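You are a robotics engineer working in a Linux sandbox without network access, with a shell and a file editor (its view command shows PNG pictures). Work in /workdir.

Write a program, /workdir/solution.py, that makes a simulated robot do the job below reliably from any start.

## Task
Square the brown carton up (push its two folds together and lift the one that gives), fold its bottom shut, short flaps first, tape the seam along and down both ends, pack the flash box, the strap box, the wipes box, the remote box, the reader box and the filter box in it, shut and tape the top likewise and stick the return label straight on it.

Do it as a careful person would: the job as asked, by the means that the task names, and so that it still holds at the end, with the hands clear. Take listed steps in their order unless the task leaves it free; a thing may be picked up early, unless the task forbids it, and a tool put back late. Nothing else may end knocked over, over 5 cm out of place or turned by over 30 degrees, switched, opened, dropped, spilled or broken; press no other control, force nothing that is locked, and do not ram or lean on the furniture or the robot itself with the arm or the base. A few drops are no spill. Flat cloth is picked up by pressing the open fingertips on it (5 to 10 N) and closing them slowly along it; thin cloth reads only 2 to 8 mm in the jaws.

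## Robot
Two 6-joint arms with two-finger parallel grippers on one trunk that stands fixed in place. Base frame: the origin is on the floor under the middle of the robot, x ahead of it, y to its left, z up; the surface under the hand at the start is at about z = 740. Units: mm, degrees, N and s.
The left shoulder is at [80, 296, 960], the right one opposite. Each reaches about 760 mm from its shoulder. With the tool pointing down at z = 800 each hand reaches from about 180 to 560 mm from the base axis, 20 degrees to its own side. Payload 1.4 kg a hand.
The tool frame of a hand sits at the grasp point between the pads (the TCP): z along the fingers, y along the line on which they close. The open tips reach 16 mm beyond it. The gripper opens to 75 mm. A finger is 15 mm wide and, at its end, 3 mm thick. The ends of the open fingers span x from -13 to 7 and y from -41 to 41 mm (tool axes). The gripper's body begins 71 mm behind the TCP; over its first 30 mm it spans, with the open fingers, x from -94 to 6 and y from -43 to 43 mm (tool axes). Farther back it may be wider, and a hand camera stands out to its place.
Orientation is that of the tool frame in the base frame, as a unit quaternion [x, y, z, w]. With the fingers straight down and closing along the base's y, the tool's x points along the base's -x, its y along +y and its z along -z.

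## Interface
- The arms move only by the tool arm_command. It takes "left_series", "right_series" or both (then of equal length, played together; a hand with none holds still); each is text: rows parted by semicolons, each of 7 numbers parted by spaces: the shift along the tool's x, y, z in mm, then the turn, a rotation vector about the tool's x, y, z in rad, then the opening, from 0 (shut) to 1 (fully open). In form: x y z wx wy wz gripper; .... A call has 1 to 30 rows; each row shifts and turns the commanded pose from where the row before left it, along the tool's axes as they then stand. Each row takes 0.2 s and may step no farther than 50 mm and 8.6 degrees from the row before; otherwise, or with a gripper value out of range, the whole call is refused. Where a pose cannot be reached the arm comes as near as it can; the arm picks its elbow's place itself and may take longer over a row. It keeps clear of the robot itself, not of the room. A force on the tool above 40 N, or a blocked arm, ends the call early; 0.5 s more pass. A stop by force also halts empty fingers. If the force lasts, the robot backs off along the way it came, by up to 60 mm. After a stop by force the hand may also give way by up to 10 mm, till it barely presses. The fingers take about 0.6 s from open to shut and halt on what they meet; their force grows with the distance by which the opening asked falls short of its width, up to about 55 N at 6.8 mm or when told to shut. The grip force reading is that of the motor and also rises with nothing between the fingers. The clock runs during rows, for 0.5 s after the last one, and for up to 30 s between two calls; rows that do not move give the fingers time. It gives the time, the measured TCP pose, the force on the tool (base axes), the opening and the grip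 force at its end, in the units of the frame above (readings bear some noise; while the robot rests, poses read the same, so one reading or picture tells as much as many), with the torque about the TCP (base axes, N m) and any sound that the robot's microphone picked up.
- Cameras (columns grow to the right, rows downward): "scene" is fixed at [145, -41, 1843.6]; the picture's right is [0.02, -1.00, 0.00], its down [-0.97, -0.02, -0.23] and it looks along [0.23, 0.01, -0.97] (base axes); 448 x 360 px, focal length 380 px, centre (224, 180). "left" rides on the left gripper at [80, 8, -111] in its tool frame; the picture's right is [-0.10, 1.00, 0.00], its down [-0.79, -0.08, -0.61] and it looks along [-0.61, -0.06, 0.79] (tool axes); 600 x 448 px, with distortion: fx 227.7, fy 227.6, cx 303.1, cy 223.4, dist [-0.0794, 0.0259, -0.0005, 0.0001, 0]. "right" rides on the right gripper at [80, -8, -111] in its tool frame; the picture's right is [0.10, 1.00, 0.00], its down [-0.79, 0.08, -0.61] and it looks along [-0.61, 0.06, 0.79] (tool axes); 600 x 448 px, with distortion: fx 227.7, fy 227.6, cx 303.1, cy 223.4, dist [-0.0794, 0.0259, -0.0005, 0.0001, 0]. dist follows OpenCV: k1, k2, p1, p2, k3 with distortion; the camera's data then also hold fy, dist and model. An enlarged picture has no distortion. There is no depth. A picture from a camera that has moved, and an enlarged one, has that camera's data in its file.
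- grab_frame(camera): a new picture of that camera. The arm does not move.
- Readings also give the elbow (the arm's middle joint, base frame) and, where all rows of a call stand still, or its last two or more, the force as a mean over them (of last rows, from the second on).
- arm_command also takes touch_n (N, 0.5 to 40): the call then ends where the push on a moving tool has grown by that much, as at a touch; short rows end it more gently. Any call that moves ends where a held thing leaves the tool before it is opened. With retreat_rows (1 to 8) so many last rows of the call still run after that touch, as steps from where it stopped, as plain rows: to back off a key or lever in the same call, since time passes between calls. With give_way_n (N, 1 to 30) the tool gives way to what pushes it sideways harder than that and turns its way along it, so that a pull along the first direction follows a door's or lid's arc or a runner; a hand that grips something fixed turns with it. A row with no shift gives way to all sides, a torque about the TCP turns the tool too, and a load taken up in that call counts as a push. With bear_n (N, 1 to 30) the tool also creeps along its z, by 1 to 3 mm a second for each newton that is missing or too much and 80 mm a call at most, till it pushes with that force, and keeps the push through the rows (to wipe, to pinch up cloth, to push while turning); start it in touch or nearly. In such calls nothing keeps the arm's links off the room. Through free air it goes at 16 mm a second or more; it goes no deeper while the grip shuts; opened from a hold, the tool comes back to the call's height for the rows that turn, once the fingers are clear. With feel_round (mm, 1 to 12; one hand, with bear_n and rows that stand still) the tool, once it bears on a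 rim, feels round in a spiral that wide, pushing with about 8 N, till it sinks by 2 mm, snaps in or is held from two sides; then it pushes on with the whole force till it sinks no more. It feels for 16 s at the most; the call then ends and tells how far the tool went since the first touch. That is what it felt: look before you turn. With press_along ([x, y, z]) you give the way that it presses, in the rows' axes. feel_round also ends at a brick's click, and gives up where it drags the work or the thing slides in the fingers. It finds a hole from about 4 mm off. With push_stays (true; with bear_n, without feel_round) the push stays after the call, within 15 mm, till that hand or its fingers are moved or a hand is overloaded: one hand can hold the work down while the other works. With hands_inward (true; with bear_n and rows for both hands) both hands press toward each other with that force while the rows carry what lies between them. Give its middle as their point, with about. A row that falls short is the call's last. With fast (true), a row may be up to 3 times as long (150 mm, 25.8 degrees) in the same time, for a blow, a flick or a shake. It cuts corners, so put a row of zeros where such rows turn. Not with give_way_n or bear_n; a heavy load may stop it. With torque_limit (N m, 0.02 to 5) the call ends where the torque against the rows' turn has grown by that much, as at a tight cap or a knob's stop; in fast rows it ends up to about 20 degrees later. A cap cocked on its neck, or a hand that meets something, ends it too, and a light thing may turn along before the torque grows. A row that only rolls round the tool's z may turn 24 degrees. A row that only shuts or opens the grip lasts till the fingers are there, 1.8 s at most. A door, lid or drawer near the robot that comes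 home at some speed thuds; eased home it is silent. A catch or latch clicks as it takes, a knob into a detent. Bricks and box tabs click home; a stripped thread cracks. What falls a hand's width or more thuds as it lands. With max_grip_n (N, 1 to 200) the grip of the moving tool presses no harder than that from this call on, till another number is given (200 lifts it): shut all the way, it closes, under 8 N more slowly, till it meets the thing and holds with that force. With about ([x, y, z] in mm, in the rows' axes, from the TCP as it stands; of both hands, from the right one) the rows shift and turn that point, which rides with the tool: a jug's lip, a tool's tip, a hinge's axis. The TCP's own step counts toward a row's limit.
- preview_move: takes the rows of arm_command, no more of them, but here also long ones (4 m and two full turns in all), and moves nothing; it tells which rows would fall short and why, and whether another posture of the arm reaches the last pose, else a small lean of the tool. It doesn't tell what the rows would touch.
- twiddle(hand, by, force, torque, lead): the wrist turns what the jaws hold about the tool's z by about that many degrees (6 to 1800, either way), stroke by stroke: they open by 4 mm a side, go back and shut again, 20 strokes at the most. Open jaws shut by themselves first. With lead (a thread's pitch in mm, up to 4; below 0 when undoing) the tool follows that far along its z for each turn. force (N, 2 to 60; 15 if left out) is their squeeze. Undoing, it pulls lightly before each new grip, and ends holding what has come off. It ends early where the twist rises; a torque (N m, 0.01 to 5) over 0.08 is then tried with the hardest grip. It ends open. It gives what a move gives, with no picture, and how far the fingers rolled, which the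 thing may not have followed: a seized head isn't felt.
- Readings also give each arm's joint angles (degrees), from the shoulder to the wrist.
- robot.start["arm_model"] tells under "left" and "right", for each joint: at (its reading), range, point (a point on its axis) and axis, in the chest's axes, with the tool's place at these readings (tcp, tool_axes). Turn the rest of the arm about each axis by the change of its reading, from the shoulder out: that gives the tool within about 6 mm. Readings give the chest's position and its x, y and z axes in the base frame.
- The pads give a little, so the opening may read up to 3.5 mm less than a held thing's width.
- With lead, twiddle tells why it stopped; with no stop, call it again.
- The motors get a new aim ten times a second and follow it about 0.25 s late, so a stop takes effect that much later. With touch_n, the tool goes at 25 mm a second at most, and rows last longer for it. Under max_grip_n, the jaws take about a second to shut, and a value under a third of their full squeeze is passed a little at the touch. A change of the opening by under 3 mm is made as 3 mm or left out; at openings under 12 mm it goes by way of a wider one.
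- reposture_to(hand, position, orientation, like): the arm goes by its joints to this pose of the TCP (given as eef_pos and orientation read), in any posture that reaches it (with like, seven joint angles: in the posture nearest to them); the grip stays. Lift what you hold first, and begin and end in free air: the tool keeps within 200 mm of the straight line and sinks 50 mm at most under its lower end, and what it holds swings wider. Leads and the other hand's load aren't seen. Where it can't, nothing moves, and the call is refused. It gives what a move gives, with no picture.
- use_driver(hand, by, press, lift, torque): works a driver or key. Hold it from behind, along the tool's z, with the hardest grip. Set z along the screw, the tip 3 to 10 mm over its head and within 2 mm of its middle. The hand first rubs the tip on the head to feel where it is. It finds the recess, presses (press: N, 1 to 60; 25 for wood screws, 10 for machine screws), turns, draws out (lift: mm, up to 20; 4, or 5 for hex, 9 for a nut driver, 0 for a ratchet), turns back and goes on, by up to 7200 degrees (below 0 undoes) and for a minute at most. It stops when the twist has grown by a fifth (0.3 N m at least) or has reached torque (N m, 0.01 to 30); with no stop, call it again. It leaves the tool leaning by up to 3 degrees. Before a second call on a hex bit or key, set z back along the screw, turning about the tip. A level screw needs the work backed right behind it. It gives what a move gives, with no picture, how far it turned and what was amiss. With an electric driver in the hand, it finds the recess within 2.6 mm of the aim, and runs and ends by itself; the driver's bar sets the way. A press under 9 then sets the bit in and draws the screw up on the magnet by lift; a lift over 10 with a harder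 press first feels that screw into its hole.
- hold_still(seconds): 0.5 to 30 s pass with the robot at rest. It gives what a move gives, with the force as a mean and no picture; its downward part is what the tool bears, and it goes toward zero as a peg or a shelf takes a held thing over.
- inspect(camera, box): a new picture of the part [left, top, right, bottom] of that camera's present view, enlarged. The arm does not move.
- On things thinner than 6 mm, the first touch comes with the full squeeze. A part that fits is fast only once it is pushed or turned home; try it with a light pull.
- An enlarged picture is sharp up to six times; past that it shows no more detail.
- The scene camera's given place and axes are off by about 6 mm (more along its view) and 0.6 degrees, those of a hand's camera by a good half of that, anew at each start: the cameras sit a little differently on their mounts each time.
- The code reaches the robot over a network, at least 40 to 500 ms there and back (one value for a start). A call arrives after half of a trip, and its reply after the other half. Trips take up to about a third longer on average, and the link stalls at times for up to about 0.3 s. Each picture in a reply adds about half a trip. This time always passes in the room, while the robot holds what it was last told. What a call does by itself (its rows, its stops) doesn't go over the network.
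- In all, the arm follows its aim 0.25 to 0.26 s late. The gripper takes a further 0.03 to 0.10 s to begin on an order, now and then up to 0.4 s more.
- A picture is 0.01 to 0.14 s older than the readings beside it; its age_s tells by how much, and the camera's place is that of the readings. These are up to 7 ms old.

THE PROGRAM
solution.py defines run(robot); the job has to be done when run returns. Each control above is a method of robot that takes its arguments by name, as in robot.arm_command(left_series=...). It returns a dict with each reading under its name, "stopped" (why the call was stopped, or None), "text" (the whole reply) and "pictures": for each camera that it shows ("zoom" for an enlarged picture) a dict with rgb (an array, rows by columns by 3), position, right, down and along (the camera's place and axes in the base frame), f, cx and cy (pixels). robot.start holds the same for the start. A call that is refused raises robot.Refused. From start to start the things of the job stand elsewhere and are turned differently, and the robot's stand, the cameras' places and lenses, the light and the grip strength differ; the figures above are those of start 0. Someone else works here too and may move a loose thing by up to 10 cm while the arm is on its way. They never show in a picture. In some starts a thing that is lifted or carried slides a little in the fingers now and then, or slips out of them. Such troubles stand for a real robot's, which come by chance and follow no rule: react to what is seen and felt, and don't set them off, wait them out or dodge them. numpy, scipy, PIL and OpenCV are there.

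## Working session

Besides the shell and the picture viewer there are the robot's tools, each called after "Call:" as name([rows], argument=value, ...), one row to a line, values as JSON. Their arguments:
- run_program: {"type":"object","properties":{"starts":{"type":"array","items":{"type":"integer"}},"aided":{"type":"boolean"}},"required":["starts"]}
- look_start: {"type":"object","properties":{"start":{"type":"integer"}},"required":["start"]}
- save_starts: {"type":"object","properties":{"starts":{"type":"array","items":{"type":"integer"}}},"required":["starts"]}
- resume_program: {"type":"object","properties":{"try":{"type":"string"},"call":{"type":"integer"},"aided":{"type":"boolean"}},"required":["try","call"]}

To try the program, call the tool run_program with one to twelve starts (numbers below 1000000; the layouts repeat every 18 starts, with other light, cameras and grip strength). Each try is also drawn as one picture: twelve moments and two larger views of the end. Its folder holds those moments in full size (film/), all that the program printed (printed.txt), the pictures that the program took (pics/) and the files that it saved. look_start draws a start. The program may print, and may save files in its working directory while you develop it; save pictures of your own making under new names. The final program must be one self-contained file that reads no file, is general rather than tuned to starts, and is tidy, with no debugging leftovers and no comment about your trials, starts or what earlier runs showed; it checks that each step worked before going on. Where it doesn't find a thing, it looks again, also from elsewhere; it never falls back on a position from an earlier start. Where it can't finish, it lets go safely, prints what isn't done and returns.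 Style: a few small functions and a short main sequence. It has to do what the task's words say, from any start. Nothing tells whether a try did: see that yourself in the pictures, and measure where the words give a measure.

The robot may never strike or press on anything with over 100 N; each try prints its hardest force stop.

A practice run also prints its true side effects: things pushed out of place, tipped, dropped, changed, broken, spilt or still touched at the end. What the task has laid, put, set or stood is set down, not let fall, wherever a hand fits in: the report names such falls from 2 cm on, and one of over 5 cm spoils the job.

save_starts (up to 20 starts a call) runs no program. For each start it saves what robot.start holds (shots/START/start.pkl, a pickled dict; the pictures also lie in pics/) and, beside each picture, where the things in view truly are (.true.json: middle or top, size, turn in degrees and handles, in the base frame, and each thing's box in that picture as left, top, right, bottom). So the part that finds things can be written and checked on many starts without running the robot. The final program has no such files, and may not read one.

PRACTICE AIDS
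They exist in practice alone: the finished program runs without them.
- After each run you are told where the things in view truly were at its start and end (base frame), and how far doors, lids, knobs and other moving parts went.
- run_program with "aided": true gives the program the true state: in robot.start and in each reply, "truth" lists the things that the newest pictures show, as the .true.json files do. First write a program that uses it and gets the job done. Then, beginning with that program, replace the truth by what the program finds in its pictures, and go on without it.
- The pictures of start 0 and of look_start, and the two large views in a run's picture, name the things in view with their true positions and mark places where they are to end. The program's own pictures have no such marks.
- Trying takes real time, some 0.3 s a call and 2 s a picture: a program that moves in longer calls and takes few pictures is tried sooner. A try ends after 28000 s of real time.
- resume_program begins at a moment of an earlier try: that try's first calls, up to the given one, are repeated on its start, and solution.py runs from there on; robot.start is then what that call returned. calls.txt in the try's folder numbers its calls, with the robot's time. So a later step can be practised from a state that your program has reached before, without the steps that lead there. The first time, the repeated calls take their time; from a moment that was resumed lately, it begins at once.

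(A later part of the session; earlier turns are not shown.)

Call:
run_program(starts=[16,210,53,30,39,112,113,114,115,116,117,110], aided=true)

```text
start 16: the program ran to its end; ended at 1942 s after 1076 calls; force stops 0; side effects: none; picture: runs/138_start16/film.png
truly, at the start (base frame, mm): brown carton middle [500.0, 48.0, 742.0], turned -92.0 degrees; flash box middle [553.0, 377.0, 764.0], turned -85.0 degrees; brown carton inside top [455.0, 49.0, 818.0], turned -92.0 degrees; strap box middle [562.0, 287.0, 760.0], turned -85.0 degrees; wipes box middle [349.0, 358.0, 758.0], turned -85.0 degrees; remote box middle [350.0, 267.0, 757.0], turned -85.0 degrees; reader box middle [452.0, 277.0, 755.0], turned -85.0 degrees; filter box middle [449.0, 367.0, 754.0], turned -85.0 degrees; return label middle [540.0, -485.0, 815.0], turned -71.0 degrees; brown carton back bottom flap middle [407.0, -100.0, 751.0], turned to 0.0 degrees (shut 90.0, open 0.0); brown carton front bottom flap middle [411.0, 50.0, 742.0], turned to 0.0 degrees (shut 90.0, open 0.0); loan tray middle [453.0, 323.0, 746.0], turned -85.0 degrees; brown carton left bottom flap middle [416.0, 85.0, 748.0], turned to 0.0 degrees (shut 90.0, open 0.0); brown carton back wall middle [496.0, -102.0, 751.0], turned to 178.0 degrees (shut 90.0, open 0.0); brown carton left wall middle [501.0, 83.0, 748.0], turned to 2.0 degrees (shut 90.0, open 0.0); brown carton back top flap middle [585.0, -104.0, 751.0], turned to 0.0 degrees (shut 90.0, open 0.0)
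truly, at the end (base frame, mm): brown carton middle [406.0, -80.0, 792.0], turned 179.0 degrees; remote box middle [350.0, 267.0, 757.0], turned -85.0 degrees; reader box middle [452.0, 277.0, 755.0], turned -85.0 degrees; filter box middle [449.0, 367.0, 754.0], turned -85.0 degrees; return label middle [540.0, -485.0, 815.0], turned -71.0 degrees; brown carton back top flap middle [403.0, 74.0, 881.0], turned to 0.0 degrees (shut 90.0, open 0.0); loan tray middle [453.0, 323.0, 746.0], turned -85.0 degrees; brown carton back wall middle [403.0, 74.0, 792.0], turned to 92.1 degrees (shut 90.0, open 0.0); brown carton right top flap middle [294.0, -2.0, 877.0], turned to 1.3 degrees (shut 90.0, open 0.0); brown carton right wall middle [293.0, -2.0, 792.0], turned to 87.9 degrees (shut 90.0, open 0.0); brown carton left top flap middle [517.0, -4.0, 877.0], turned to -1.0 degrees (shut 90.0, open 0.0); brown carton front top flap middle [406.0, -80.0, 881.0], turned to -0.6 degrees (shut 90.0, open 0.0); brown carton left wall middle [517.0, -4.0, 792.0], turned to 87.9 degrees (shut 90.0, open 0.0); red tape gun middle [359.0, -456.0, 769.0], turned 52.0 degrees
truly, parts that move: brown carton back bottom flap turns from 90 (shut) to 0 (open) degrees: 0 at the start, 0 to 90.4 on the way, 90.2 at the end; brown carton front bottom flap turns from 90 (shut) to 0 (open) degrees: 0 at the start, 0 to 90.4 on the way, 90.2 at the end; brown carton left bottom flap turns from 90 (shut) to 0 (open) degrees: 0 at the start, 0 to 144.8 on the way, 89.9 at the end; brown carton back wall turns from 90 (shut) to 0 (open) degrees: 178 at the start, 45 to 178 on the way, 92.1 at the end; brown carton left wall turns from 90 (shut) to 0 (open) degrees: 2 at the start, 2 to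 113.1 on the way, 87.9 at the end; brown carton back top flap turns from 90 (shut) to 0 (open) degrees: 0 at the start, -0.4 to 1.6 on the way, 0 at the end; brown carton front top flap turns from 90 (shut) to 0 (open) degrees: 0 at the start, -2.6 to 1.7 on the way, -0.6 at the end; brown carton left top flap turns from 90 (shut) to 0 (open) degrees: 0 at the start, -1 to 0 on the way, -1 at the end

start 210: the program ran to its end; ended at 1645 s after 926 calls; force stops 0; side effects: none; picture: runs/138_start210/film.png
truly, at the start (base frame, mm): brown carton middle [397.0, 62.0, 742.0], turned -71.0 degrees; flash box middle [584.0, 364.0, 764.0], turned -90.0 degrees; brown carton inside top [355.0, 47.0, 818.0], turned -71.0 degrees; strap box middle [583.0, 274.0, 760.0], turned -90.0 degrees; wipes box middle [379.0, 365.0, 758.0], turned -90.0 degrees; remote box middle [370.0, 275.0, 757.0], turned -90.0 degrees; reader box middle [473.0, 275.0, 755.0], turned -90.0 degrees; filter box middle [479.0, 365.0, 754.0], turned -90.0 degrees; return label middle [550.0, -477.0, 815.0], turned -111.0 degrees; brown carton front bottom flap middle [313.0, 33.0, 742.0], turned to 0.0 degrees (shut 90.0, open 0.0); brown carton left bottom flap middle [305.0, 67.0, 748.0], turned to 0.0 degrees (shut 90.0, open 0.0); brown carton back bottom flap middle [362.0, -109.0, 751.0], turned to 0.0 degrees (shut 90.0, open 0.0); loan tray middle [479.0, 321.0, 746.0], turned -90.0 degrees; brown carton left wall middle [385.0, 95.0, 748.0], turned to 2.0 degrees (shut 90.0, open 0.0); brown carton back wall middle [446.0, -80.0, 751.0], turned to 178.0 degrees (shut 90.0, open 0.0); brown carton left top flap middle [466.0, 123.0, 748.0], turned to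 0.0 degrees (shut 90.0, open 0.0)
truly, at the end (base frame, mm): brown carton middle [384.0, 93.0, 792.0], turned 21.0 degrees; return label middle [409.0, 1.0, 845.0], turned -65.0 degrees
truly, parts that move: brown carton front bottom flap turns from 90 (shut) to 0 (open) degrees: 0 at the start, -1.5 to 90.4 on the way, 90 at the end; brown carton left bottom flap turns from 90 (shut) to 0 (open) degrees: 0 at the start, 0 to 141.2 on the way, 89.7 at the end; brown carton back bottom flap turns from 90 (shut) to 0 (open) degrees: 0 at the start, -1.5 to 90.4 on the way, 90 at the end; brown carton left wall turns from 90 (shut) to 0 (open) degrees: 2 at the start, 2 to 110.6 on the way, 89.4 at the end; brown carton back wall turns from 90 (shut) to 0 (open) degrees: 178 at the start, 45 to 178 on the way, 90.6 at the end; brown carton left top flap turns from 90 (shut) to 0 (open) degrees: 0 at the start, -0.8 to 109 on the way, 89.9 at the end; brown carton front top flap turns from 90 (shut) to 0 (open) degrees: 0 at the start, -1.2 to 90.3 on the way, 90.2 at the end; brown carton back top flap turns from 90 (shut) to 0 (open) degrees: 0 at the start, -0.5 to 90.6 on the way, 90.2 at the end

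start 53: the program ran to its end; ended at 2111 s after 1051 calls; force stops 0; side effects: none; picture: runs/138_start53/film.png
truly, at the start (base frame, mm): brown carton middle [371.0, 156.0, 742.0], turned -94.0 degrees; flash box middle [522.0, 470.0, 764.0], turned -86.0 degrees; brown carton inside top [326.0, 159.0, 818.0], turned -94.0 degrees; strap box middle [529.0, 380.0, 760.0], turned -86.0 degrees; wipes box middle [318.0, 454.0, 758.0], turned -86.0 degrees; remote box middle [317.0, 364.0, 757.0], turned -86.0 degrees; reader box middle [419.0, 372.0, 755.0], turned -86.0 degrees; filter box middle [417.0, 462.0, 754.0], turned -86.0 degrees; return label middle [423.0, -415.0, 815.0], turned -67.0 degrees; brown carton back bottom flap middle [272.0, 12.0, 751.0], turned to 0.0 degrees (shut 90.0, open 0.0); brown carton back wall middle [361.0, 6.0, 751.0], turned to 178.0 degrees (shut 90.0, open 0.0); brown carton front bottom flap middle [282.0, 162.0, 742.0], turned to 0.0 degrees (shut 90.0, open 0.0); brown carton left bottom flap middle [288.0, 197.0, 748.0], turned to 0.0 degrees (shut 90.0, open 0.0); brown carton left wall middle [373.0, 191.0, 748.0], turned to 2.0 degrees (shut 90.0, open 0.0); brown carton back top flap middle [449.0, 0.0, 751.0], turned to 0.0 degrees (shut 90.0, open 0.0); brown carton front top flap middle [459.0, 150.0, 742.0], turned to 0.0 degrees (shut 90.0, open 0.0)
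truly, at the end (base frame, mm): brown carton middle [364.0, 108.0, 792.0], turned 25.0 degrees; return label middle [402.0, 8.0, 845.0], turned -62.0 degrees
truly, parts that move: brown carton back bottom flap turns from 90 (shut) to 0 (open) degrees: 0 at the start, 0 to 90.4 on the way, 90 at the end; brown carton back wall turns from 90 (shut) to 0 (open) degrees: 178 at the start, 45 to 178 on the way, 88.9 at the end; brown carton front bottom flap turns from 90 (shut) to 0 (open) degrees: 0 at the start, 0 to 90.5 on the way, 90 at the end; brown carton left bottom flap turns from 90 (shut) to 0 (open) degrees: 0 at the start, 0 to 145.6 on the way, 89.7 at the end; brown carton left wall turns from 90 (shut) to 0 (open) degrees: 2 at the start, 2 to 109.2 on the way, 91.1 at the end; brown carton back top flap turns from 90 (shut) to 0 (open) degrees: 0 at the start, -0.1 to 91.1 on the way, 90.1 at the end; brown carton front top flap turns from 90 (shut) to 0 (open) degrees: 0 at the start, -2.4 to 90.3 on the way, 90.2 at the end; brown carton left top flap turns from 90 (shut) to 0 (open) degrees: 0 at the start, 0 to 109.1 on the way, 89.9 at the end

start 30: the program ran to its end; ended at 1524 s after 818 calls; force stops 0; side effects: rt carton left top is still touched; rt carton back top is still touched; picture: runs/138_start30/film.png
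truly, at the start (base frame, mm): brown carton middle [397.0, 62.0, 742.0], turned -71.0 degrees; flash box middle [584.0, 364.0, 764.0], turned -90.0 degrees; brown carton inside top [355.0, 47.0, 818.0], turned -71.0 degrees; strap box middle [584.0, 274.0, 760.0], turned -90.0 degrees; wipes box middle [379.0, 365.0, 758.0], turned -90.0 degrees; remote box middle [371.0, 275.0, 757.0], turned -90.0 degrees; reader box middle [474.0, 274.0, 755.0], turned -90.0 degrees; filter box middle [479.0, 364.0, 754.0], turned -90.0 degrees; return label middle [549.0, -477.0, 815.0], turned -111.0 degrees; brown carton front bottom flap middle [313.0, 33.0, 742.0], turned to 0.0 degrees (shut 90.0, open 0.0); brown carton left bottom flap middle [305.0, 67.0, 748.0], turned to 0.0 degrees (shut 90.0, open 0.0); brown carton back bottom flap middle [362.0, -109.0, 751.0], turned to 0.0 degrees (shut 90.0, open 0.0); brown carton left wall middle [385.0, 95.0, 748.0], turned to 2.0 degrees (shut 90.0, open 0.0); brown carton back wall middle [446.0, -80.0, 751.0], turned to 178.0 degrees (shut 90.0, open 0.0); brown carton left top flap middle [466.0, 123.0, 748.0], turned to 0.0 degrees (shut 90.0, open 0.0); brown carton front top flap middle [481.0, 91.0, 742.0], turned to 0.0 degrees (shut 90.0, open 0.0)
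truly, at the end (base frame, mm): brown carton middle [488.0, 79.0, 792.0], turned -20.0 degrees; return label middle [549.0, -477.0, 815.0], turned -111.0 degrees; brown carton left top flap middle [393.0, 32.0, 827.0], turned to 109.1 degrees (shut 90.0, open 0.0); brown carton back top flap middle [445.0, -53.0, 878.0], turned to 24.2 degrees (shut 90.0, open 0.0); brown carton left wall middle [359.0, 43.0, 792.0], turned to 88.2 degrees (shut 90.0, open 0.0); brown carton front top flap middle [487.0, 78.0, 881.0], turned to 1.5 degrees (shut 90.0, open 0.0); brown carton back wall middle [440.0, -68.0, 792.0], turned to 91.8 degrees (shut 90.0, open 0.0); brown carton right top flap middle [533.0, -21.0, 838.0], turned to 91.3 degrees (shut 90.0, open 0.0); loan tray middle [479.0, 321.0, 746.0], turned -90.0 degrees; red tape gun middle [346.0, -476.0, 769.0], turned 64.0 degrees; carton leaflet middle [839.0, 11.0, 873.0], turned -102.0 degrees
truly, parts that move: brown carton front bottom flap turns from 90 (shut) to 0 (open) degrees: 0 at the start, 0 to 90.4 on the way, 90 at the end; brown carton left bottom flap turns from 90 (shut) to 0 (open) degrees: 0 at the start, 0 to 145.5 on the way, 89.7 at the end; brown carton back bottom flap turns from 90 (shut) to 0 (open) degrees: 0 at the start, 0 to 90.4 on the way, 90 at the end; brown carton left wall turns from 90 (shut) to 0 (open) degrees: 2 at the start, 2 to 111.8 on the way, 88.2 at the end; brown carton back wall turns from 90 (shut) to 0 (open) degrees: 178 at the start, 45 to 178 on the way, 91.8 at the end; brown carton left top flap turns from 90 (shut) to 0 (open) degrees: 0 at the start, -1.5 to 109.1 on the way, 109.1 at the end; brown carton front top flap turns from 90 (shut) to 0 (open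) degrees: 0 at the start, -2.2 to 2 on the way, 1.5 at the end; brown carton back top flap turns from 90 (shut) to 0 (open) degrees: 0 at the start, -0.9 to 24.4 on the way, 24.2 at the end

start 39: the program ran to its end; ended at 1774 s after 850 calls; force stops 0; side effects: none; picture: runs/138_start39/film.png
truly, at the start (base frame, mm): brown carton middle [500.0, 205.0, 742.0], turned -90.0 degrees; flash box middle [448.0, 382.0, 764.0], turned 95.0 degrees; brown carton inside top [455.0, 205.0, 818.0], turned -90.0 degrees; strap box middle [439.0, 472.0, 760.0], turned 95.0 degrees; wipes box middle [652.0, 401.0, 758.0], turned 95.0 degrees; remote box middle [651.0, 492.0, 757.0], turned 95.0 degrees; reader box middle [549.0, 482.0, 755.0], turned 95.0 degrees; filter box middle [552.0, 392.0, 754.0], turned 95.0 degrees; return label middle [574.0, -310.0, 815.0], turned -90.0 degrees; brown carton back bottom flap middle [411.0, 55.0, 751.0], turned to 0.0 degrees (shut 90.0, open 0.0); brown carton right bottom flap middle [415.0, 20.0, 744.0], turned to -0.0 degrees (shut 90.0, open 0.0); brown carton front bottom flap middle [411.0, 205.0, 742.0], turned to 0.0 degrees (shut 90.0, open 0.0); brown carton back wall middle [500.0, 55.0, 751.0], turned to 178.0 degrees (shut 90.0, open 0.0); brown carton left bottom flap middle [415.0, 240.0, 748.0], turned to 0.0 degrees (shut 90.0, open 0.0); brown carton left wall middle [500.0, 240.0, 748.0], turned to 2.0 degrees (shut 90.0, open 0.0); brown carton back top flap middle [589.0, 55.0, 751.0], turned to 0.0 degrees (shut 90.0, open 0.0)
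truly, at the end (base frame, mm): brown carton middle [427.0, 104.0, 792.0], turned 14.0 degrees; return label middle [451.0, 2.0, 845.0], turned -74.0 degrees
truly, parts that move: brown carton back bottom flap turns from 90 (shut) to 0 (open) degrees: 0 at the start, -0.2 to 90.3 on the way, 90 at the end; brown carton right bottom flap turns from 90 (shut) to 0 (open) degrees: -0 at the start, -0 to 142.3 on the way, 89.8 at the end; brown carton front bottom flap turns from 90 (shut) to 0 (open) degrees: 0 at the start, 0 to 90.4 on the way, 90 at the end; brown carton back wall turns from 90 (shut) to 0 (open) degrees: 178 at the start, 45 to 178 on the way, 90.3 at the end; brown carton left bottom flap turns from 90 (shut) to 0 (open) degrees: 0 at the start, 0 to 144.5 on the way, 89.7 at the end; brown carton left wall turns from 90 (shut) to 0 (open) degrees: 2 at the start, 2 to 113.2 on the way, 89.7 at the end; brown carton back top flap turns from 90 (shut) to 0 (open) degrees: 0 at the start, -1.4 to 90.6 on the way, 90.1 at the end; brown carton left top flap turns from 90 (shut) to 0 (open) degrees: 0 at the start, 0 to 109.1 on the way, 89.8 at the end

start 112: the program ran to its end; ended at 1401 s after 758 calls; force stops 0; side effects: rt carton left top is still touched; picture: runs/138_start112/film.png
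truly, at the start (base frame, mm): brown carton middle [455.0, 44.0, 742.0], turned -73.0 degrees; flash box middle [601.0, 347.0, 764.0], turned -86.0 degrees; brown carton inside top [413.0, 31.0, 818.0], turned -73.0 degrees; strap box middle [607.0, 257.0, 760.0], turned -86.0 degrees; wipes box middle [396.0, 333.0, 758.0], turned -86.0 degrees; remote box middle [394.0, 243.0, 757.0], turned -86.0 degrees; reader box middle [497.0, 250.0, 755.0], turned -86.0 degrees; filter box middle [496.0, 340.0, 754.0], turned -86.0 degrees; return label middle [566.0, -476.0, 815.0], turned -99.0 degrees; brown carton back bottom flap middle [415.0, -126.0, 751.0], turned to 0.0 degrees (shut 90.0, open 0.0); brown carton front bottom flap middle [370.0, 17.0, 742.0], turned to 0.0 degrees (shut 90.0, open 0.0); brown carton left bottom flap middle [364.0, 52.0, 748.0], turned to 0.0 degrees (shut 90.0, open 0.0); brown carton back wall middle [500.0, -99.0, 751.0], turned to 178.0 degrees (shut 90.0, open 0.0); brown carton left wall middle [445.0, 77.0, 748.0], turned to 2.0 degrees (shut 90.0, open 0.0); brown carton back top flap middle [585.0, -73.0, 751.0], turned to 0.0 degrees (shut 90.0, open 0.0); loan tray middle [499.0, 296.0, 746.0], turned -86.0 degrees
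truly, at the end (base frame, mm): brown carton middle [496.0, 74.0, 792.0], turned -21.0 degrees; remote box middle [418.0, -2.0, 800.0], turned 66.0 degrees; filter box middle [505.0, -47.0, 757.0], turned -108.0 degrees; return label middle [566.0, -476.0, 815.0], turned -99.0 degrees; brown carton left top flap middle [400.0, 30.0, 827.0], turned to 109.1 degrees (shut 90.0, open 0.0); brown carton back top flap middle [453.0, -51.0, 875.0], turned to 33.2 degrees (shut 90.0, open 0.0); brown carton left wall middle [366.0, 42.0, 792.0], turned to 88.2 degrees (shut 90.0, open 0.0); brown carton front top flap middle [496.0, 73.0, 881.0], turned to 1.4 degrees (shut 90.0, open 0.0); brown carton back wall middle [445.0, -71.0, 792.0], turned to 91.8 degrees (shut 90.0, open 0.0); brown carton right top flap middle [539.0, -26.0, 838.0], turned to 91.2 degrees (shut 90.0, open 0.0); loan tray middle [499.0, 296.0, 746.0], turned -86.0 degrees; carton leaflet middle [856.0, -14.0, 873.0], turned -109.0 degrees
truly, parts that move: brown carton back bottom flap turns from 90 (shut) to 0 (open) degrees: 0 at the start, 0 to 90.4 on the way, 90 at the end; brown carton front bottom flap turns from 90 (shut) to 0 (open) degrees: 0 at the start, 0 to 90.4 on the way, 90 at the end; brown carton left bottom flap turns from 90 (shut) to 0 (open) degrees: 0 at the start, 0 to 144.4 on the way, 89.7 at the end; brown carton back wall turns from 90 (shut) to 0 (open) degrees: 178 at the start, 45 to 178 on the way, 91.8 at the end; brown carton left wall turns from 90 (shut) to 0 (open) degrees: 2 at the start, 2 to 111.6 on the way, 88.2 at the end; brown carton back top flap turns from 90 (shut) to 0 (open) degrees: 0 at the start, -0.9 to 62.4 on the way, 33.2 at the end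; brown carton front top flap turns from 90 (shut) to 0 (open) degrees: 0 at the start, -1.3 to 2 on the way, 1.4 at the end; brown carton left top flap turns from 90 (shut) to 0 (open) degrees: 0 at the start, 0 to 109.1 on the way, 109.1 at the end

start 113: the program ran to its end; ended at 1531 s after 837 calls; force stops 0; side effects: none; picture: runs/138_start113/film.png
truly, at the start (base frame, mm): brown carton middle [319.0, 81.0, 742.0], turned -70.0 degrees; flash box middle [498.0, 368.0, 764.0], turned -90.0 degrees; brown carton inside top [277.0, 66.0, 818.0], turned -70.0 degrees; strap box middle [498.0, 278.0, 760.0], turned -90.0 degrees; wipes box middle [293.0, 369.0, 758.0], turned -90.0 degrees; remote box middle [285.0, 279.0, 757.0], turned -90.0 degrees; reader box middle [388.0, 279.0, 755.0], turned -90.0 degrees; filter box middle [393.0, 369.0, 754.0], turned -90.0 degrees; return label middle [446.0, -467.0, 815.0], turned -104.0 degrees; brown carton back bottom flap middle [285.0, -90.0, 751.0], turned to 0.0 degrees (shut 90.0, open 0.0); brown carton front bottom flap middle [235.0, 51.0, 742.0], turned to 0.0 degrees (shut 90.0, open 0.0); brown carton back wall middle [369.0, -60.0, 751.0], turned to 178.0 degrees (shut 90.0, open 0.0); brown carton left bottom flap middle [227.0, 85.0, 748.0], turned to 0.0 degrees (shut 90.0, open 0.0); brown carton left wall middle [307.0, 114.0, 748.0], turned to 2.0 degrees (shut 90.0, open 0.0); brown carton back top flap middle [453.0, -30.0, 751.0], turned to 0.0 degrees (shut 90.0, open 0.0); brown carton front top flap middle [402.0, 111.0, 742.0], turned to 0.0 degrees (shut 90.0, open 0.0)
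truly, at the end (base frame, mm): brown carton middle [395.0, 93.0, 792.0], turned 19.0 degrees; return label middle [427.0, -4.0, 846.0], turned -68.0 degrees; loan tray middle [393.0, 325.0, 746.0], turned -90.0 degrees; label feeder middle [471.0, -473.0, 777.0], turned -104.0 degrees; red tape gun middle [388.0, -283.0, 769.0], turned 14.0 degrees
truly, parts that move: brown carton back bottom flap turns from 90 (shut) to 0 (open) degrees: 0 at the start, 0 to 90.3 on the way, 90 at the end; brown carton front bottom flap turns from 90 (shut) to 0 (open) degrees: 0 at the start, 0 to 90.4 on the way, 90 at the end; brown carton back wall turns from 90 (shut) to 0 (open) degrees: 178 at the start, 45 to 178 on the way, 91.2 at the end; brown carton left bottom flap turns from 90 (shut) to 0 (open) degrees: 0 at the start, 0 to 143 on the way, 89.7 at the end; brown carton left wall turns from 90 (shut) to 0 (open) degrees: 2 at the start, 2 to 107.7 on the way, 88.8 at the end; brown carton back top flap turns from 90 (shut) to 0 (open) degrees: 0 at the start, -1.5 to 90.4 on the way, 89.9 at the end; brown carton front top flap turns from 90 (shut) to 0 (open) degrees: 0 at the start, -0.8 to 90.3 on the way, 89.5 at the end; brown carton left top flap turns from 90 (shut) to 0 (open) degrees: 0 at the start, 0 to 109.1 on the way, 89.7 at the end

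start 114: the program ran to its end; ended at 1685 s after 848 calls; force stops 0; side effects: rt carton left top is still touched; rt carton back top is still touched; picture: runs/138_start114/film.png
truly, at the start (base frame, mm): brown carton middle [424.0, -20.0, 742.0], turned -99.0 degrees; flash box middle [603.0, 273.0, 764.0], turned -94.0 degrees; brown carton inside top [380.0, -13.0, 818.0], turned -99.0 degrees; strap box middle [597.0, 183.0, 760.0], turned -94.0 degrees; wipes box middle [398.0, 287.0, 758.0], turned -94.0 degrees; remote box middle [384.0, 197.0, 757.0], turned -94.0 degrees; reader box middle [487.0, 190.0, 755.0], turned -94.0 degrees; filter box middle [498.0, 280.0, 754.0], turned -94.0 degrees; return label middle [549.0, -546.0, 815.0], turned -94.0 degrees; brown carton back bottom flap middle [312.0, -154.0, 751.0], turned to 0.0 degrees (shut 90.0, open 0.0); brown carton back wall middle [400.0, -168.0, 751.0], turned to 178.0 degrees (shut 90.0, open 0.0); brown carton front bottom flap middle [337.0, -6.0, 742.0], turned to 0.0 degrees (shut 90.0, open 0.0); brown carton left bottom flap middle [346.0, 28.0, 748.0], turned to 0.0 degrees (shut 90.0, open 0.0); brown carton left wall middle [430.0, 14.0, 748.0], turned to 2.0 degrees (shut 90.0, open 0.0); brown carton back top flap middle [488.0, -183.0, 751.0], turned to 0.0 degrees (shut 90.0, open 0.0); brown carton front top flap middle [512.0, -35.0, 742.0], turned to 0.0 degrees (shut 90.0, open 0.0)
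truly, at the end (base frame, mm): brown carton middle [496.0, 50.0, 792.0], turned -20.0 degrees; wipes box middle [436.0, 32.0, 793.0], turned 73.0 degrees; reader box middle [534.0, 1.0, 758.0], turned -112.0 degrees; filter box middle [507.0, -78.0, 757.0], turned -109.0 degrees; return label middle [549.0, -546.0, 815.0], turned -94.0 degrees; brown carton left top flap middle [402.0, 3.0, 827.0], turned to 109.1 degrees (shut 90.0, open 0.0); brown carton back top flap middle [451.0, -90.0, 881.0], turned to 11.0 degrees (shut 90.0, open 0.0); brown carton left wall middle [367.0, 14.0, 792.0], turned to 87.7 degrees (shut 90.0, open 0.0); brown carton front top flap middle [496.0, 49.0, 881.0], turned to 1.1 degrees (shut 90.0, open 0.0); brown carton back wall middle [449.0, -97.0, 793.0], turned to 92.3 degrees (shut 90.0, open 0.0); brown carton front bottom flap middle [483.0, 14.0, 742.0], turned to 90.0 degrees (shut 90.0, open 0.0); brown carton right top flap middle [541.0, -50.0, 838.0], turned to 91.3 degrees (shut 90.0, open 0.0); brown carton right bottom flap middle [541.0, -50.0, 745.0], turned to 89.7 degrees (shut 90.0, open 0.0); loan tray middle [495.0, 236.0, 746.0], turned -94.0 degrees; carton leaflet middle [844.0, -14.0, 873.0], turned -96.0 degrees
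truly, parts that move: brown carton back bottom flap turns from 90 (shut) to 0 (open) degrees: 0 at the start, -0.1 to 90.3 on the way, 89.9 at the end; brown carton back wall turns from 90 (shut) to 0 (open) degrees: 178 at the start, 45 to 178 on the way, 92.3 at the end; brown carton front bottom flap turns from 90 (shut) to 0 (open) degrees: 0 at the start, 0 to 90.4 on the way, 90 at the end; brown carton left bottom flap turns from 90 (shut) to 0 (open) degrees: 0 at the start, 0 to 145.5 on the way, 89.7 at the end; brown carton left wall turns from 90 (shut) to 0 (open) degrees: 2 at the start, 2 to 103.9 on the way, 87.7 at the end; brown carton back top flap turns from 90 (shut) to 0 (open) degrees: 0 at the start, -1.6 to 15 on the way, 11 at the end; brown carton front top flap turns from 90 (shut) to 0 (open) degrees: 0 at the start, -1 to 2 on the way, 1.1 at the end; brown carton left top flap turns from 90 (shut) to 0 (open) degrees: 0 at the start, 0 to 109.1 on the way, 109.1 at the end

start 115: the program ran to its end; ended at 1651 s after 807 calls; force stops 0; side effects: none; picture: runs/138_start115/film.png
truly, at the start (base frame, mm): brown carton middle [409.0, 137.0, 742.0], turned -89.0 degrees; flash box middle [541.0, 483.0, 764.0], turned -76.0 degrees; brown carton inside top [365.0, 136.0, 818.0], turned -89.0 degrees; strap box middle [563.0, 396.0, 760.0], turned -76.0 degrees; wipes box middle [342.0, 433.0, 758.0], turned -76.0 degrees; remote box middle [356.0, 344.0, 757.0], turned -76.0 degrees; reader box middle [456.0, 369.0, 755.0], turned -76.0 degrees; filter box middle [439.0, 458.0, 754.0], turned -76.0 degrees; return label middle [541.0, -407.0, 815.0], turned -89.0 degrees; brown carton back bottom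 flap middle [324.0, -15.0, 751.0], turned to 0.0 degrees (shut 90.0, open 0.0); brown carton front bottom flap middle [321.0, 135.0, 742.0], turned to 0.0 degrees (shut 90.0, open 0.0); brown carton left bottom flap middle [324.0, 170.0, 748.0], turned to 0.0 degrees (shut 90.0, open 0.0); brown carton back wall middle [413.0, -13.0, 751.0], turned to 178.0 degrees (shut 90.0, open 0.0); brown carton left wall middle [409.0, 172.0, 748.0], turned to 2.0 degrees (shut 90.0, open 0.0); brown carton back top flap middle [502.0, -11.0, 751.0], turned to 0.0 degrees (shut 90.0, open 0.0); brown carton front top flap middle [498.0, 139.0, 742.0], turned to 0.0 degrees (shut 90.0, open 0.0)
truly, at the end (base frame, mm): brown carton middle [370.0, 111.0, 792.0], turned 23.0 degrees; return label middle [405.0, 9.0, 845.0], turned -66.0 degrees; loan tray middle [450.0, 415.0, 746.0], turned -76.0 degrees
truly, parts that move: brown carton back bottom flap turns from 90 (shut) to 0 (open) degrees: 0 at the start, -0.3 to 90.4 on the way, 90 at the end; brown carton front bottom flap turns from 90 (shut) to 0 (open) degrees: 0 at the start, 0 to 90.5 on the way, 90 at the end; brown carton left bottom flap turns from 90 (shut) to 0 (open) degrees: 0 at the start, 0 to 142.6 on the way, 89.7 at the end; brown carton back wall turns from 90 (shut) to 0 (open) degrees: 178 at the start, 45 to 178 on the way, 90.1 at the end; brown carton left wall turns from 90 (shut) to 0 (open) degrees: 2 at the start, 2 to 110.4 on the way, 89.9 at the end; brown carton back top flap turns from 90 (shut) to 0 (open) degrees: 0 at the start, -0.2 to 90.8 on the way, 90 at the end; brown carton front top flap turns from 90 (shut) to 0 (open) degrees: 0 at the start, -2.7 to 90.3 on the way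, 89.9 at the end; brown carton left top flap turns from 90 (shut) to 0 (open) degrees: 0 at the start, -1 to 109.1 on the way, 89.7 at the end

start 116: the program ran to its end; ended at 1756 s after 790 calls; force stops 0; side effects: none; picture: runs/138_start116/film.png
truly, at the start (base frame, mm): brown carton middle [405.0, 108.0, 742.0], turned -97.0 degrees; flash box middle [597.0, 406.0, 764.0], turned -93.0 degrees; brown carton inside top [361.0, 113.0, 818.0], turned -97.0 degrees; strap box middle [592.0, 316.0, 760.0], turned -93.0 degrees; wipes box middle [392.0, 417.0, 758.0], turned -93.0 degrees; remote box middle [380.0, 327.0, 757.0], turned -93.0 degrees; reader box middle [482.0, 322.0, 755.0], turned -93.0 degrees; filter box middle [492.0, 411.0, 754.0], turned -93.0 degrees; return label middle [484.0, -455.0, 815.0], turned -90.0 degrees; brown carton back bottom flap middle [300.0, -31.0, 751.0], turned to 0.0 degrees (shut 90.0, open 0.0); brown carton back wall middle [388.0, -41.0, 751.0], turned to 178.0 degrees (shut 90.0, open 0.0); brown carton front bottom flap middle [317.0, 118.0, 742.0], turned to 0.0 degrees (shut 90.0, open 0.0); brown carton left bottom flap middle [325.0, 152.0, 748.0], turned to 0.0 degrees (shut 90.0, open 0.0); brown carton left wall middle [409.0, 142.0, 748.0], turned to 2.0 degrees (shut 90.0, open 0.0); brown carton back top flap middle [476.0, -52.0, 751.0], turned to 0.0 degrees (shut 90.0, open 0.0); brown carton front top flap middle [493.0, 97.0, 742.0], turned to 0.0 degrees (shut 90.0, open 0.0)
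truly, at the end (base frame, mm): brown carton middle [383.0, 102.0, 792.0], turned 24.0 degrees; return label middle [417.0, 5.0, 845.0], turned -67.0 degrees; label feeder middle [510.0, -456.0, 777.0], turned -90.0 degrees; loan tray middle [490.0, 368.0, 746.0], turned -93.0 degrees; red tape gun middle [442.0, -237.0, 769.0], turned 12.0 degrees
truly, parts that move: brown carton back bottom flap turns from 90 (shut) to 0 (open) degrees: 0 at the start, 0 to 90.4 on the way, 90 at the end; brown carton back wall turns from 90 (shut) to 0 (open) degrees: 178 at the start, 45 to 178 on the way, 90.9 at the end; brown carton front bottom flap turns from 90 (shut) to 0 (open) degrees: 0 at the start, 0 to 90.4 on the way, 90 at the end; brown carton left bottom flap turns from 90 (shut) to 0 (open) degrees: 0 at the start, 0 to 142 on the way, 89.7 at the end; brown carton left wall turns from 90 (shut) to 0 (open) degrees: 2 at the start, 2 to 108.6 on the way, 89.1 at the end; brown carton back top flap turns from 90 (shut) to 0 (open) degrees: 0 at the start, -1.2 to 90.5 on the way, 90.1 at the end; brown carton front top flap turns from 90 (shut) to 0 (open) degrees: 0 at the start, -2 to 90.3 on the way, 90.2 at the end; brown carton left top flap turns from 90 (shut) to 0 (open) degrees: 0 at the start, 0 to 109 on the way, 89.9 at the end

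start 117: the program ran to its end; ended at 1580 s after 775 calls; force stops 0; side effects: none; picture: runs/138_start117/film.png
truly, at the start (base frame, mm): brown carton middle [542.0, 69.0, 742.0], turned -105.0 degrees; flash box middle [675.0, 359.0, 764.0], turned -88.0 degrees; brown carton inside top [499.0, 81.0, 818.0], turned -105.0 degrees; strap box middle [678.0, 270.0, 760.0], turned -88.0 degrees; wipes box middle [470.0, 352.0, 758.0], turned -88.0 degrees; remote box middle [465.0, 262.0, 757.0], turned -88.0 degrees; reader box middle [568.0, 266.0, 755.0], turned -88.0 degrees; filter box middle [570.0, 356.0, 754.0], turned -88.0 degrees; return label middle [606.0, -471.0, 815.0], turned -84.0 degrees; brown carton back bottom flap middle [418.0, -53.0, 751.0], turned to 0.0 degrees (shut 90.0, open 0.0); brown carton right bottom flap middle [412.0, -88.0, 744.0], turned to -0.0 degrees (shut 90.0, open 0.0); brown carton back wall middle [503.0, -76.0, 751.0], turned to 178.0 degrees (shut 90.0, open 0.0); brown carton front bottom flap middle [457.0, 92.0, 742.0], turned to 0.0 degrees (shut 90.0, open 0.0); brown carton left bottom flap middle [469.0, 125.0, 748.0], turned to 0.0 degrees (shut 90.0, open 0.0); loan tray middle [572.0, 312.0, 746.0], turned -88.0 degrees; brown carton back top flap middle [589.0, -99.0, 751.0], turned to 0.0 degrees (shut 90.0, open 0.0)
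truly, at the end (base frame, mm): brown carton middle [477.0, 72.0, 792.0], turned 11.0 degrees; return label middle [491.0, -34.0, 845.0], turned -79.0 degrees
truly, parts that move: brown carton back bottom flap turns from 90 (shut) to 0 (open) degrees: 0 at the start, 0 to 90.4 on the way, 90 at the end; brown carton right bottom flap turns from 90 (shut) to 0 (open) degrees: -0 at the start, -0 to 140.4 on the way, 89.7 at the end; brown carton back wall turns from 90 (shut) to 0 (open) degrees: 178 at the start, 45 to 178 on the way, 91.5 at the end; brown carton front bottom flap turns from 90 (shut) to 0 (open) degrees: 0 at the start, 0 to 90.4 on the way, 90 at the end; brown carton left bottom flap turns from 90 (shut) to 0 (open) degrees: 0 at the start, 0 to 143 on the way, 89.7 at the end; brown carton back top flap turns from 90 (shut) to 0 (open) degrees: 0 at the start, -1.5 to 90.3 on the way, 90.1 at the end; brown carton left wall turns from 90 (shut) to 0 (open) degrees: 2 at the start, 2 to 111.1 on the way, 88.5 at the end; brown carton left top flap turns from 90 (shut) to 0 (open) degrees: 0 at the start, -1.5 to 109.1 on the way, 89.9 at the end

start 110: the program ran to its end; ended at 176 s after 97 calls; force stops 0; side effects: rt gun was pushed out of place; rt tray was pushed out of place; picture: runs/138_start110/film.png
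truly, at the start (base frame, mm): brown carton middle [422.0, 66.0, 742.0], turned -112.0 degrees; flash box middle [509.0, 360.0, 764.0], turned -89.0 degrees; brown carton inside top [381.0, 83.0, 818.0], turned -112.0 degrees; strap box middle [511.0, 270.0, 760.0], turned -89.0 degrees; wipes box middle [304.0, 356.0, 758.0], turned -89.0 degrees; remote box middle [298.0, 266.0, 757.0], turned -89.0 degrees; reader box middle [401.0, 268.0, 755.0], turned -89.0 degrees; filter box middle [404.0, 358.0, 754.0], turned -89.0 degrees; return label middle [491.0, -486.0, 815.0], turned -99.0 degrees; brown carton back bottom flap middle [283.0, -39.0, 751.0], turned to 0.0 degrees (shut 90.0, open 0.0); brown carton back wall middle [365.0, -73.0, 751.0], turned to 178.0 degrees (shut 90.0, open 0.0); brown carton front bottom flap middle [340.0, 100.0, 742.0], turned to 0.0 degrees (shut 90.0, open 0.0); brown carton left bottom flap middle [357.0, 131.0, 748.0], turned to 0.0 degrees (shut 90.0, open 0.0); loan tray middle [405.0, 314.0, 746.0], turned -89.0 degrees; brown carton left wall middle [435.0, 98.0, 748.0], turned to 2.0 degrees (shut 90.0, open 0.0); brown carton back top flap middle [447.0, -107.0, 751.0], turned to 0.0 degrees (shut 90.0, open 0.0)
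truly, at the end (base frame, mm): brown carton middle [348.0, -115.0, 742.0], turned -90.0 degrees; flash box middle [394.0, 144.0, 764.0], turned -90.0 degrees; strap box middle [395.0, 54.0, 760.0], turned -89.0 degrees; wipes box middle [189.0, 140.0, 758.0], turned -89.0 degrees; remote box middle [182.0, 50.0, 757.0], turned -89.0 degrees; reader box middle [285.0, 52.0, 755.0], turned -89.0 degrees; filter box middle [288.0, 142.0, 754.0], turned -89.0 degrees; return label middle [491.0, -486.0, 815.0], turned -99.0 degrees; brown carton back bottom flap middle [260.0, -265.0, 751.0], turned to 0.0 degrees (shut 90.0, open 0.0)
truly, parts that move: brown carton back bottom flap turns from 90 (shut) to 0 (open) degrees: 0 at the start, 0 to 0 on the way, 0 at the end; brown carton back wall turns from 90 (shut) to 0 (open) degrees: 178 at the start, 178 to 178 on the way, 178 at the end; brown carton front bottom flap turns from 90 (shut) to 0 (open) degrees: 0 at the start, 0 to 0 on the way, 0 at the end; brown carton left bottom flap turns from 90 (shut) to 0 (open) degrees: 0 at the start, 0 to 0 on the way, 0 at the end; brown carton left wall turns from 90 (shut) to 0 (open) degrees: 2 at the start, 2 to 2 on the way, 2 at the end; brown carton back top flap turns from 90 (shut) to 0 (open) degrees: 0 at the start, 0 to 0 on the way, 0 at the end; brown carton front top flap turns from 90 (shut) to 0 (open) degrees: 0 at the start, 0 to 0 on the way, 0 at the end; brown carton left top flap turns from 90 (shut) to 0 (open) degrees: 0 at the start, 0 to 0 on the way, 0 at the end
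```

```bash
cd /workdir; tools/sm 138
```

```text
== 138_start110 last:  |  rej 1
 after : EXC frames:883 < gather:894 < solve:926 < solve:65 < calibrate:1128 < prepare:1677 < attempt:1980 ValueError: operands could not be broadcast together with shapes (0,) (0,3)
== 138_start112 last: shut_top call 607 t=1128.5 cpu 82 wall 1072 | 0.91 rej 8
 after shut_top: #642 t=1187.2 tape_top/seal/shut_long_flaps l p[404.9 43.8 824.9] e[0. 0. -0.] F[-1.2 2.7 15.1] w0.0 {'right hand out of reach, approached as far as the arm can': 'row 8 (ro
 after shut_top: FAIL do:1541 < shut_long_flaps:1795 < seal:1804 < tape_top:1961 < attempt:1980 a hand was stopped
 after shut_top: FAIL shut_long_flaps:1798 < seal:1804 < tape_top:1961 < attempt:1980 the long flaps do not shut
 after shut_top: FAIL shut_long_flaps:1798 < seal:1804 < tape_top:1961 < attempt:1980 the long flaps do not shut
 after shut_top: #758 t=1400.8 tape_top/seal/shut_long_flaps l p[408.1 50.6 826.8] e[-0. -0. -0.] F[-2.4 3.8 16.2] w0.0 {'right hand out of reach, approached as far as the arm can': 'row 7 (
 after shut_top: EXC failed:144 < do:1541 < do:130 < shut_long_flaps:1795 < seal:1804 < tape_top:1961 < attempt:1980 hooks.Enough: a hand was stopped
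== 138_start113 last: stick_label call 837 t=1530.5 cpu 104 wall 1420 | 1.09 rej 5
 after return_gun: MOVED@809 label feeder [434. -465. -14.] [440.2 -461.8 -13.2]
== 138_start114 last: shut_top call 618 t=1252.9 cpu 85 wall 1150 | 0.87 rej 15
 after shut_top: #654 t=1318.3 tape_top/seal/shut_long_flaps l p[403.2 12.9 823.6] e[-0. -0. 0.] F[2.2 3.2 13.7] w0.0 {'right hand out of reach, approached as far as the arm can': 'row 7 (ro
 after shut_top: FAIL do:1541 < shut_long_flaps:1795 < seal:1804 < tape_top:1961 < attempt:1980 a hand was stopped
 after shut_top: #706 t=1410.1 tape_top/seal/shut_long_flaps l p[409.6 23. 823.8] e[-0. 0. 0.] F[0. 4.1 14.7] w0.0 {'right hand out of reach, approached as far as the arm can': 'row 5 (row 5
 after shut_top: FAIL do:1541 < shut_long_flaps:1795 < seal:1804 < tape_top:1961 < attempt:1980 a hand was stopped
 after shut_top: #768 t=1529.2 tape_top/seal/shut_long_flaps l p[412.1 21.4 823.8] e[-0. 0. -0.] F[-0.7 3.6 14.8] w0.0 {'right hand out of reach, approached as far as the arm can': 'row 5 (r
 after shut_top: FAIL do:1541 < shut_long_flaps:1795 < seal:1804 < tape_top:1961 < attempt:1980 a hand was stopped
 after shut_top: #848 t=1684.8 tape_top/seal/shut_long_flaps l p[408.1 23.9 825.5] e[-0. -0. 0.] F[-0.1 2.8 15.5] w0.0 {'right hand out of reach, approached as far as the arm can': 'row 5 (r
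 after shut_top: EXC failed:144 < do:1541 < do:130 < shut_long_flaps:1795 < seal:1804 < tape_top:1961 < attempt:1980 hooks.Enough: a hand was stopped
== 138_start115 last: stick_label call 807 t=1650.7 cpu 105 wall 1466 | 1.10 rej 10
 after turn_between: #545 t=1076.7 pack/take_box/take l p[464.8 369.8 792.9] e[-0. -0. -0.] F[-1.8 -0.7 0.2] w2.6 stopped in row 5 (left hand): the held thing left the tool; the comman 
 after turn_between: FAIL do:1541 < take:1596 < take_box:1842 < pack:1860 < attempt:1980 a hand was stopped
== 138_start116 last: stick_label call 790 t=1755.7 cpu 97 wall 1551 | 0.97 rej 5
== 138_start117 last: stick_label call 775 t=1579.4 cpu 100 wall 1497 | 0.94 rej 9
== 138_start16 last: pack2 call 488 t=843.4 cpu 72 wall 847 | 0.93 rej 182
 after pack2: FAIL approach:1582 < take:1587 < take_box:1842 < pack:1860 < attempt:1980 the remote box cannot be reached
 after pack2: FAIL approach:1582 < take:1587 < take_box:1842 < pack:1860 < attempt:1980 the remote box cannot be reached
 after pack2: FAIL approach:1582 < take:1587 < take_box:1842 < pack:1860 < attempt:1980 the remote box cannot be reached
 after pack2: EXC failed:144 < approach:1582 < take:1587 < take_box:1842 < pack:1860 < attempt:1980 hooks.Enough: the remote box cannot be reached
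== 138_start210 last: stick_label call 926 t=1645.1 cpu 125 wall 1459 | 1.06 rej 27
 after : #27 t=40.2 calibrate/finger_shots/travel l p[276.8 278.3 933.7] e[0. 0. 0.] F[-0.6 -0.7 1.1] w74.9 {'left hand out of reach, approached as far as the arm can': "row 29 (row 29: the 
 after : FAIL travel:469 < finger_shots:1109 < calibrate:1126 < prepare:1677 < attempt:1980 the left arm was stopped on its way
 after turn_gun: FAIL do:1541 < square:1738 < attempt:1980 a hand was stopped
== 138_start30 last: shut_top call 627 t=1193.4 cpu 86 wall 1106 | 0.95 rej 8
 after flip_again: MOVED@407 flash box [578. 336. -1.] [577. 363.1 0.2]
 after shut_top: #662 t=1254.1 tape_top/seal/shut_long_flaps l p[402.9 35.7 826.8] e[0. 0. -0.] F[-0.4 3.4 17.1] w0.0 {'right hand out of reach, approached as far as the arm can': 'row 8 (ro
 after shut_top: FAIL do:1541 < shut_long_flaps:1795 < seal:1804 < tape_top:1961 < attempt:1980 a hand was stopped
 after shut_top: #714 t=1345.0 tape_top/seal/shut_long_flaps l p[408.7 46.5 828.2] e[-0. 0. 0.] F[-0.9 3.8 15.4] w0.0 {'right hand out of reach, approached as far as the arm can': 'row 7 (ro
 after shut_top: FAIL do:1541 < shut_long_flaps:1795 < seal:1804 < tape_top:1961 < attempt:1980 a hand was stopped
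 after shut_top: #766 t=1433.3 tape_top/seal/shut_long_flaps l p[410.4 51.7 828.7] e[-0. 0. 0.] F[0.1 3.8 15.3] w0.0 {'right hand out of reach, approached as far as the arm can': 'row 8 (row
 after shut_top: FAIL do:1541 < shut_long_flaps:1795 < seal:1804 < tape_top:1961 < attempt:1980 a hand was stopped
 after shut_top: #818 t=1523.7 tape_top/seal/shut_long_flaps l p[409. 48.7 828.4] e[-0. 0. -0.] F[-2. 4.2 15.6] w0.0 {'right hand out of reach, approached as far as the arm can': 'row 7 (row
== 138_start39 last: stick_label call 850 t=1773.8 cpu 110 wall 1643 | 0.94 rej 5
 after shut_top: FAIL seal:1816 < tape_top:1961 < attempt:1980 the tape has not gone on in one strip
== 138_start53 last: stick_label call 1051 t=2110.9 cpu 158 wall 1830 | 1.07 rej 81
 after shut_bottom: FAIL approach:1582 < take:1587 < seal:1805 < tape_bottom:1940 < attempt:1980 the tape gun cannot be reached
```

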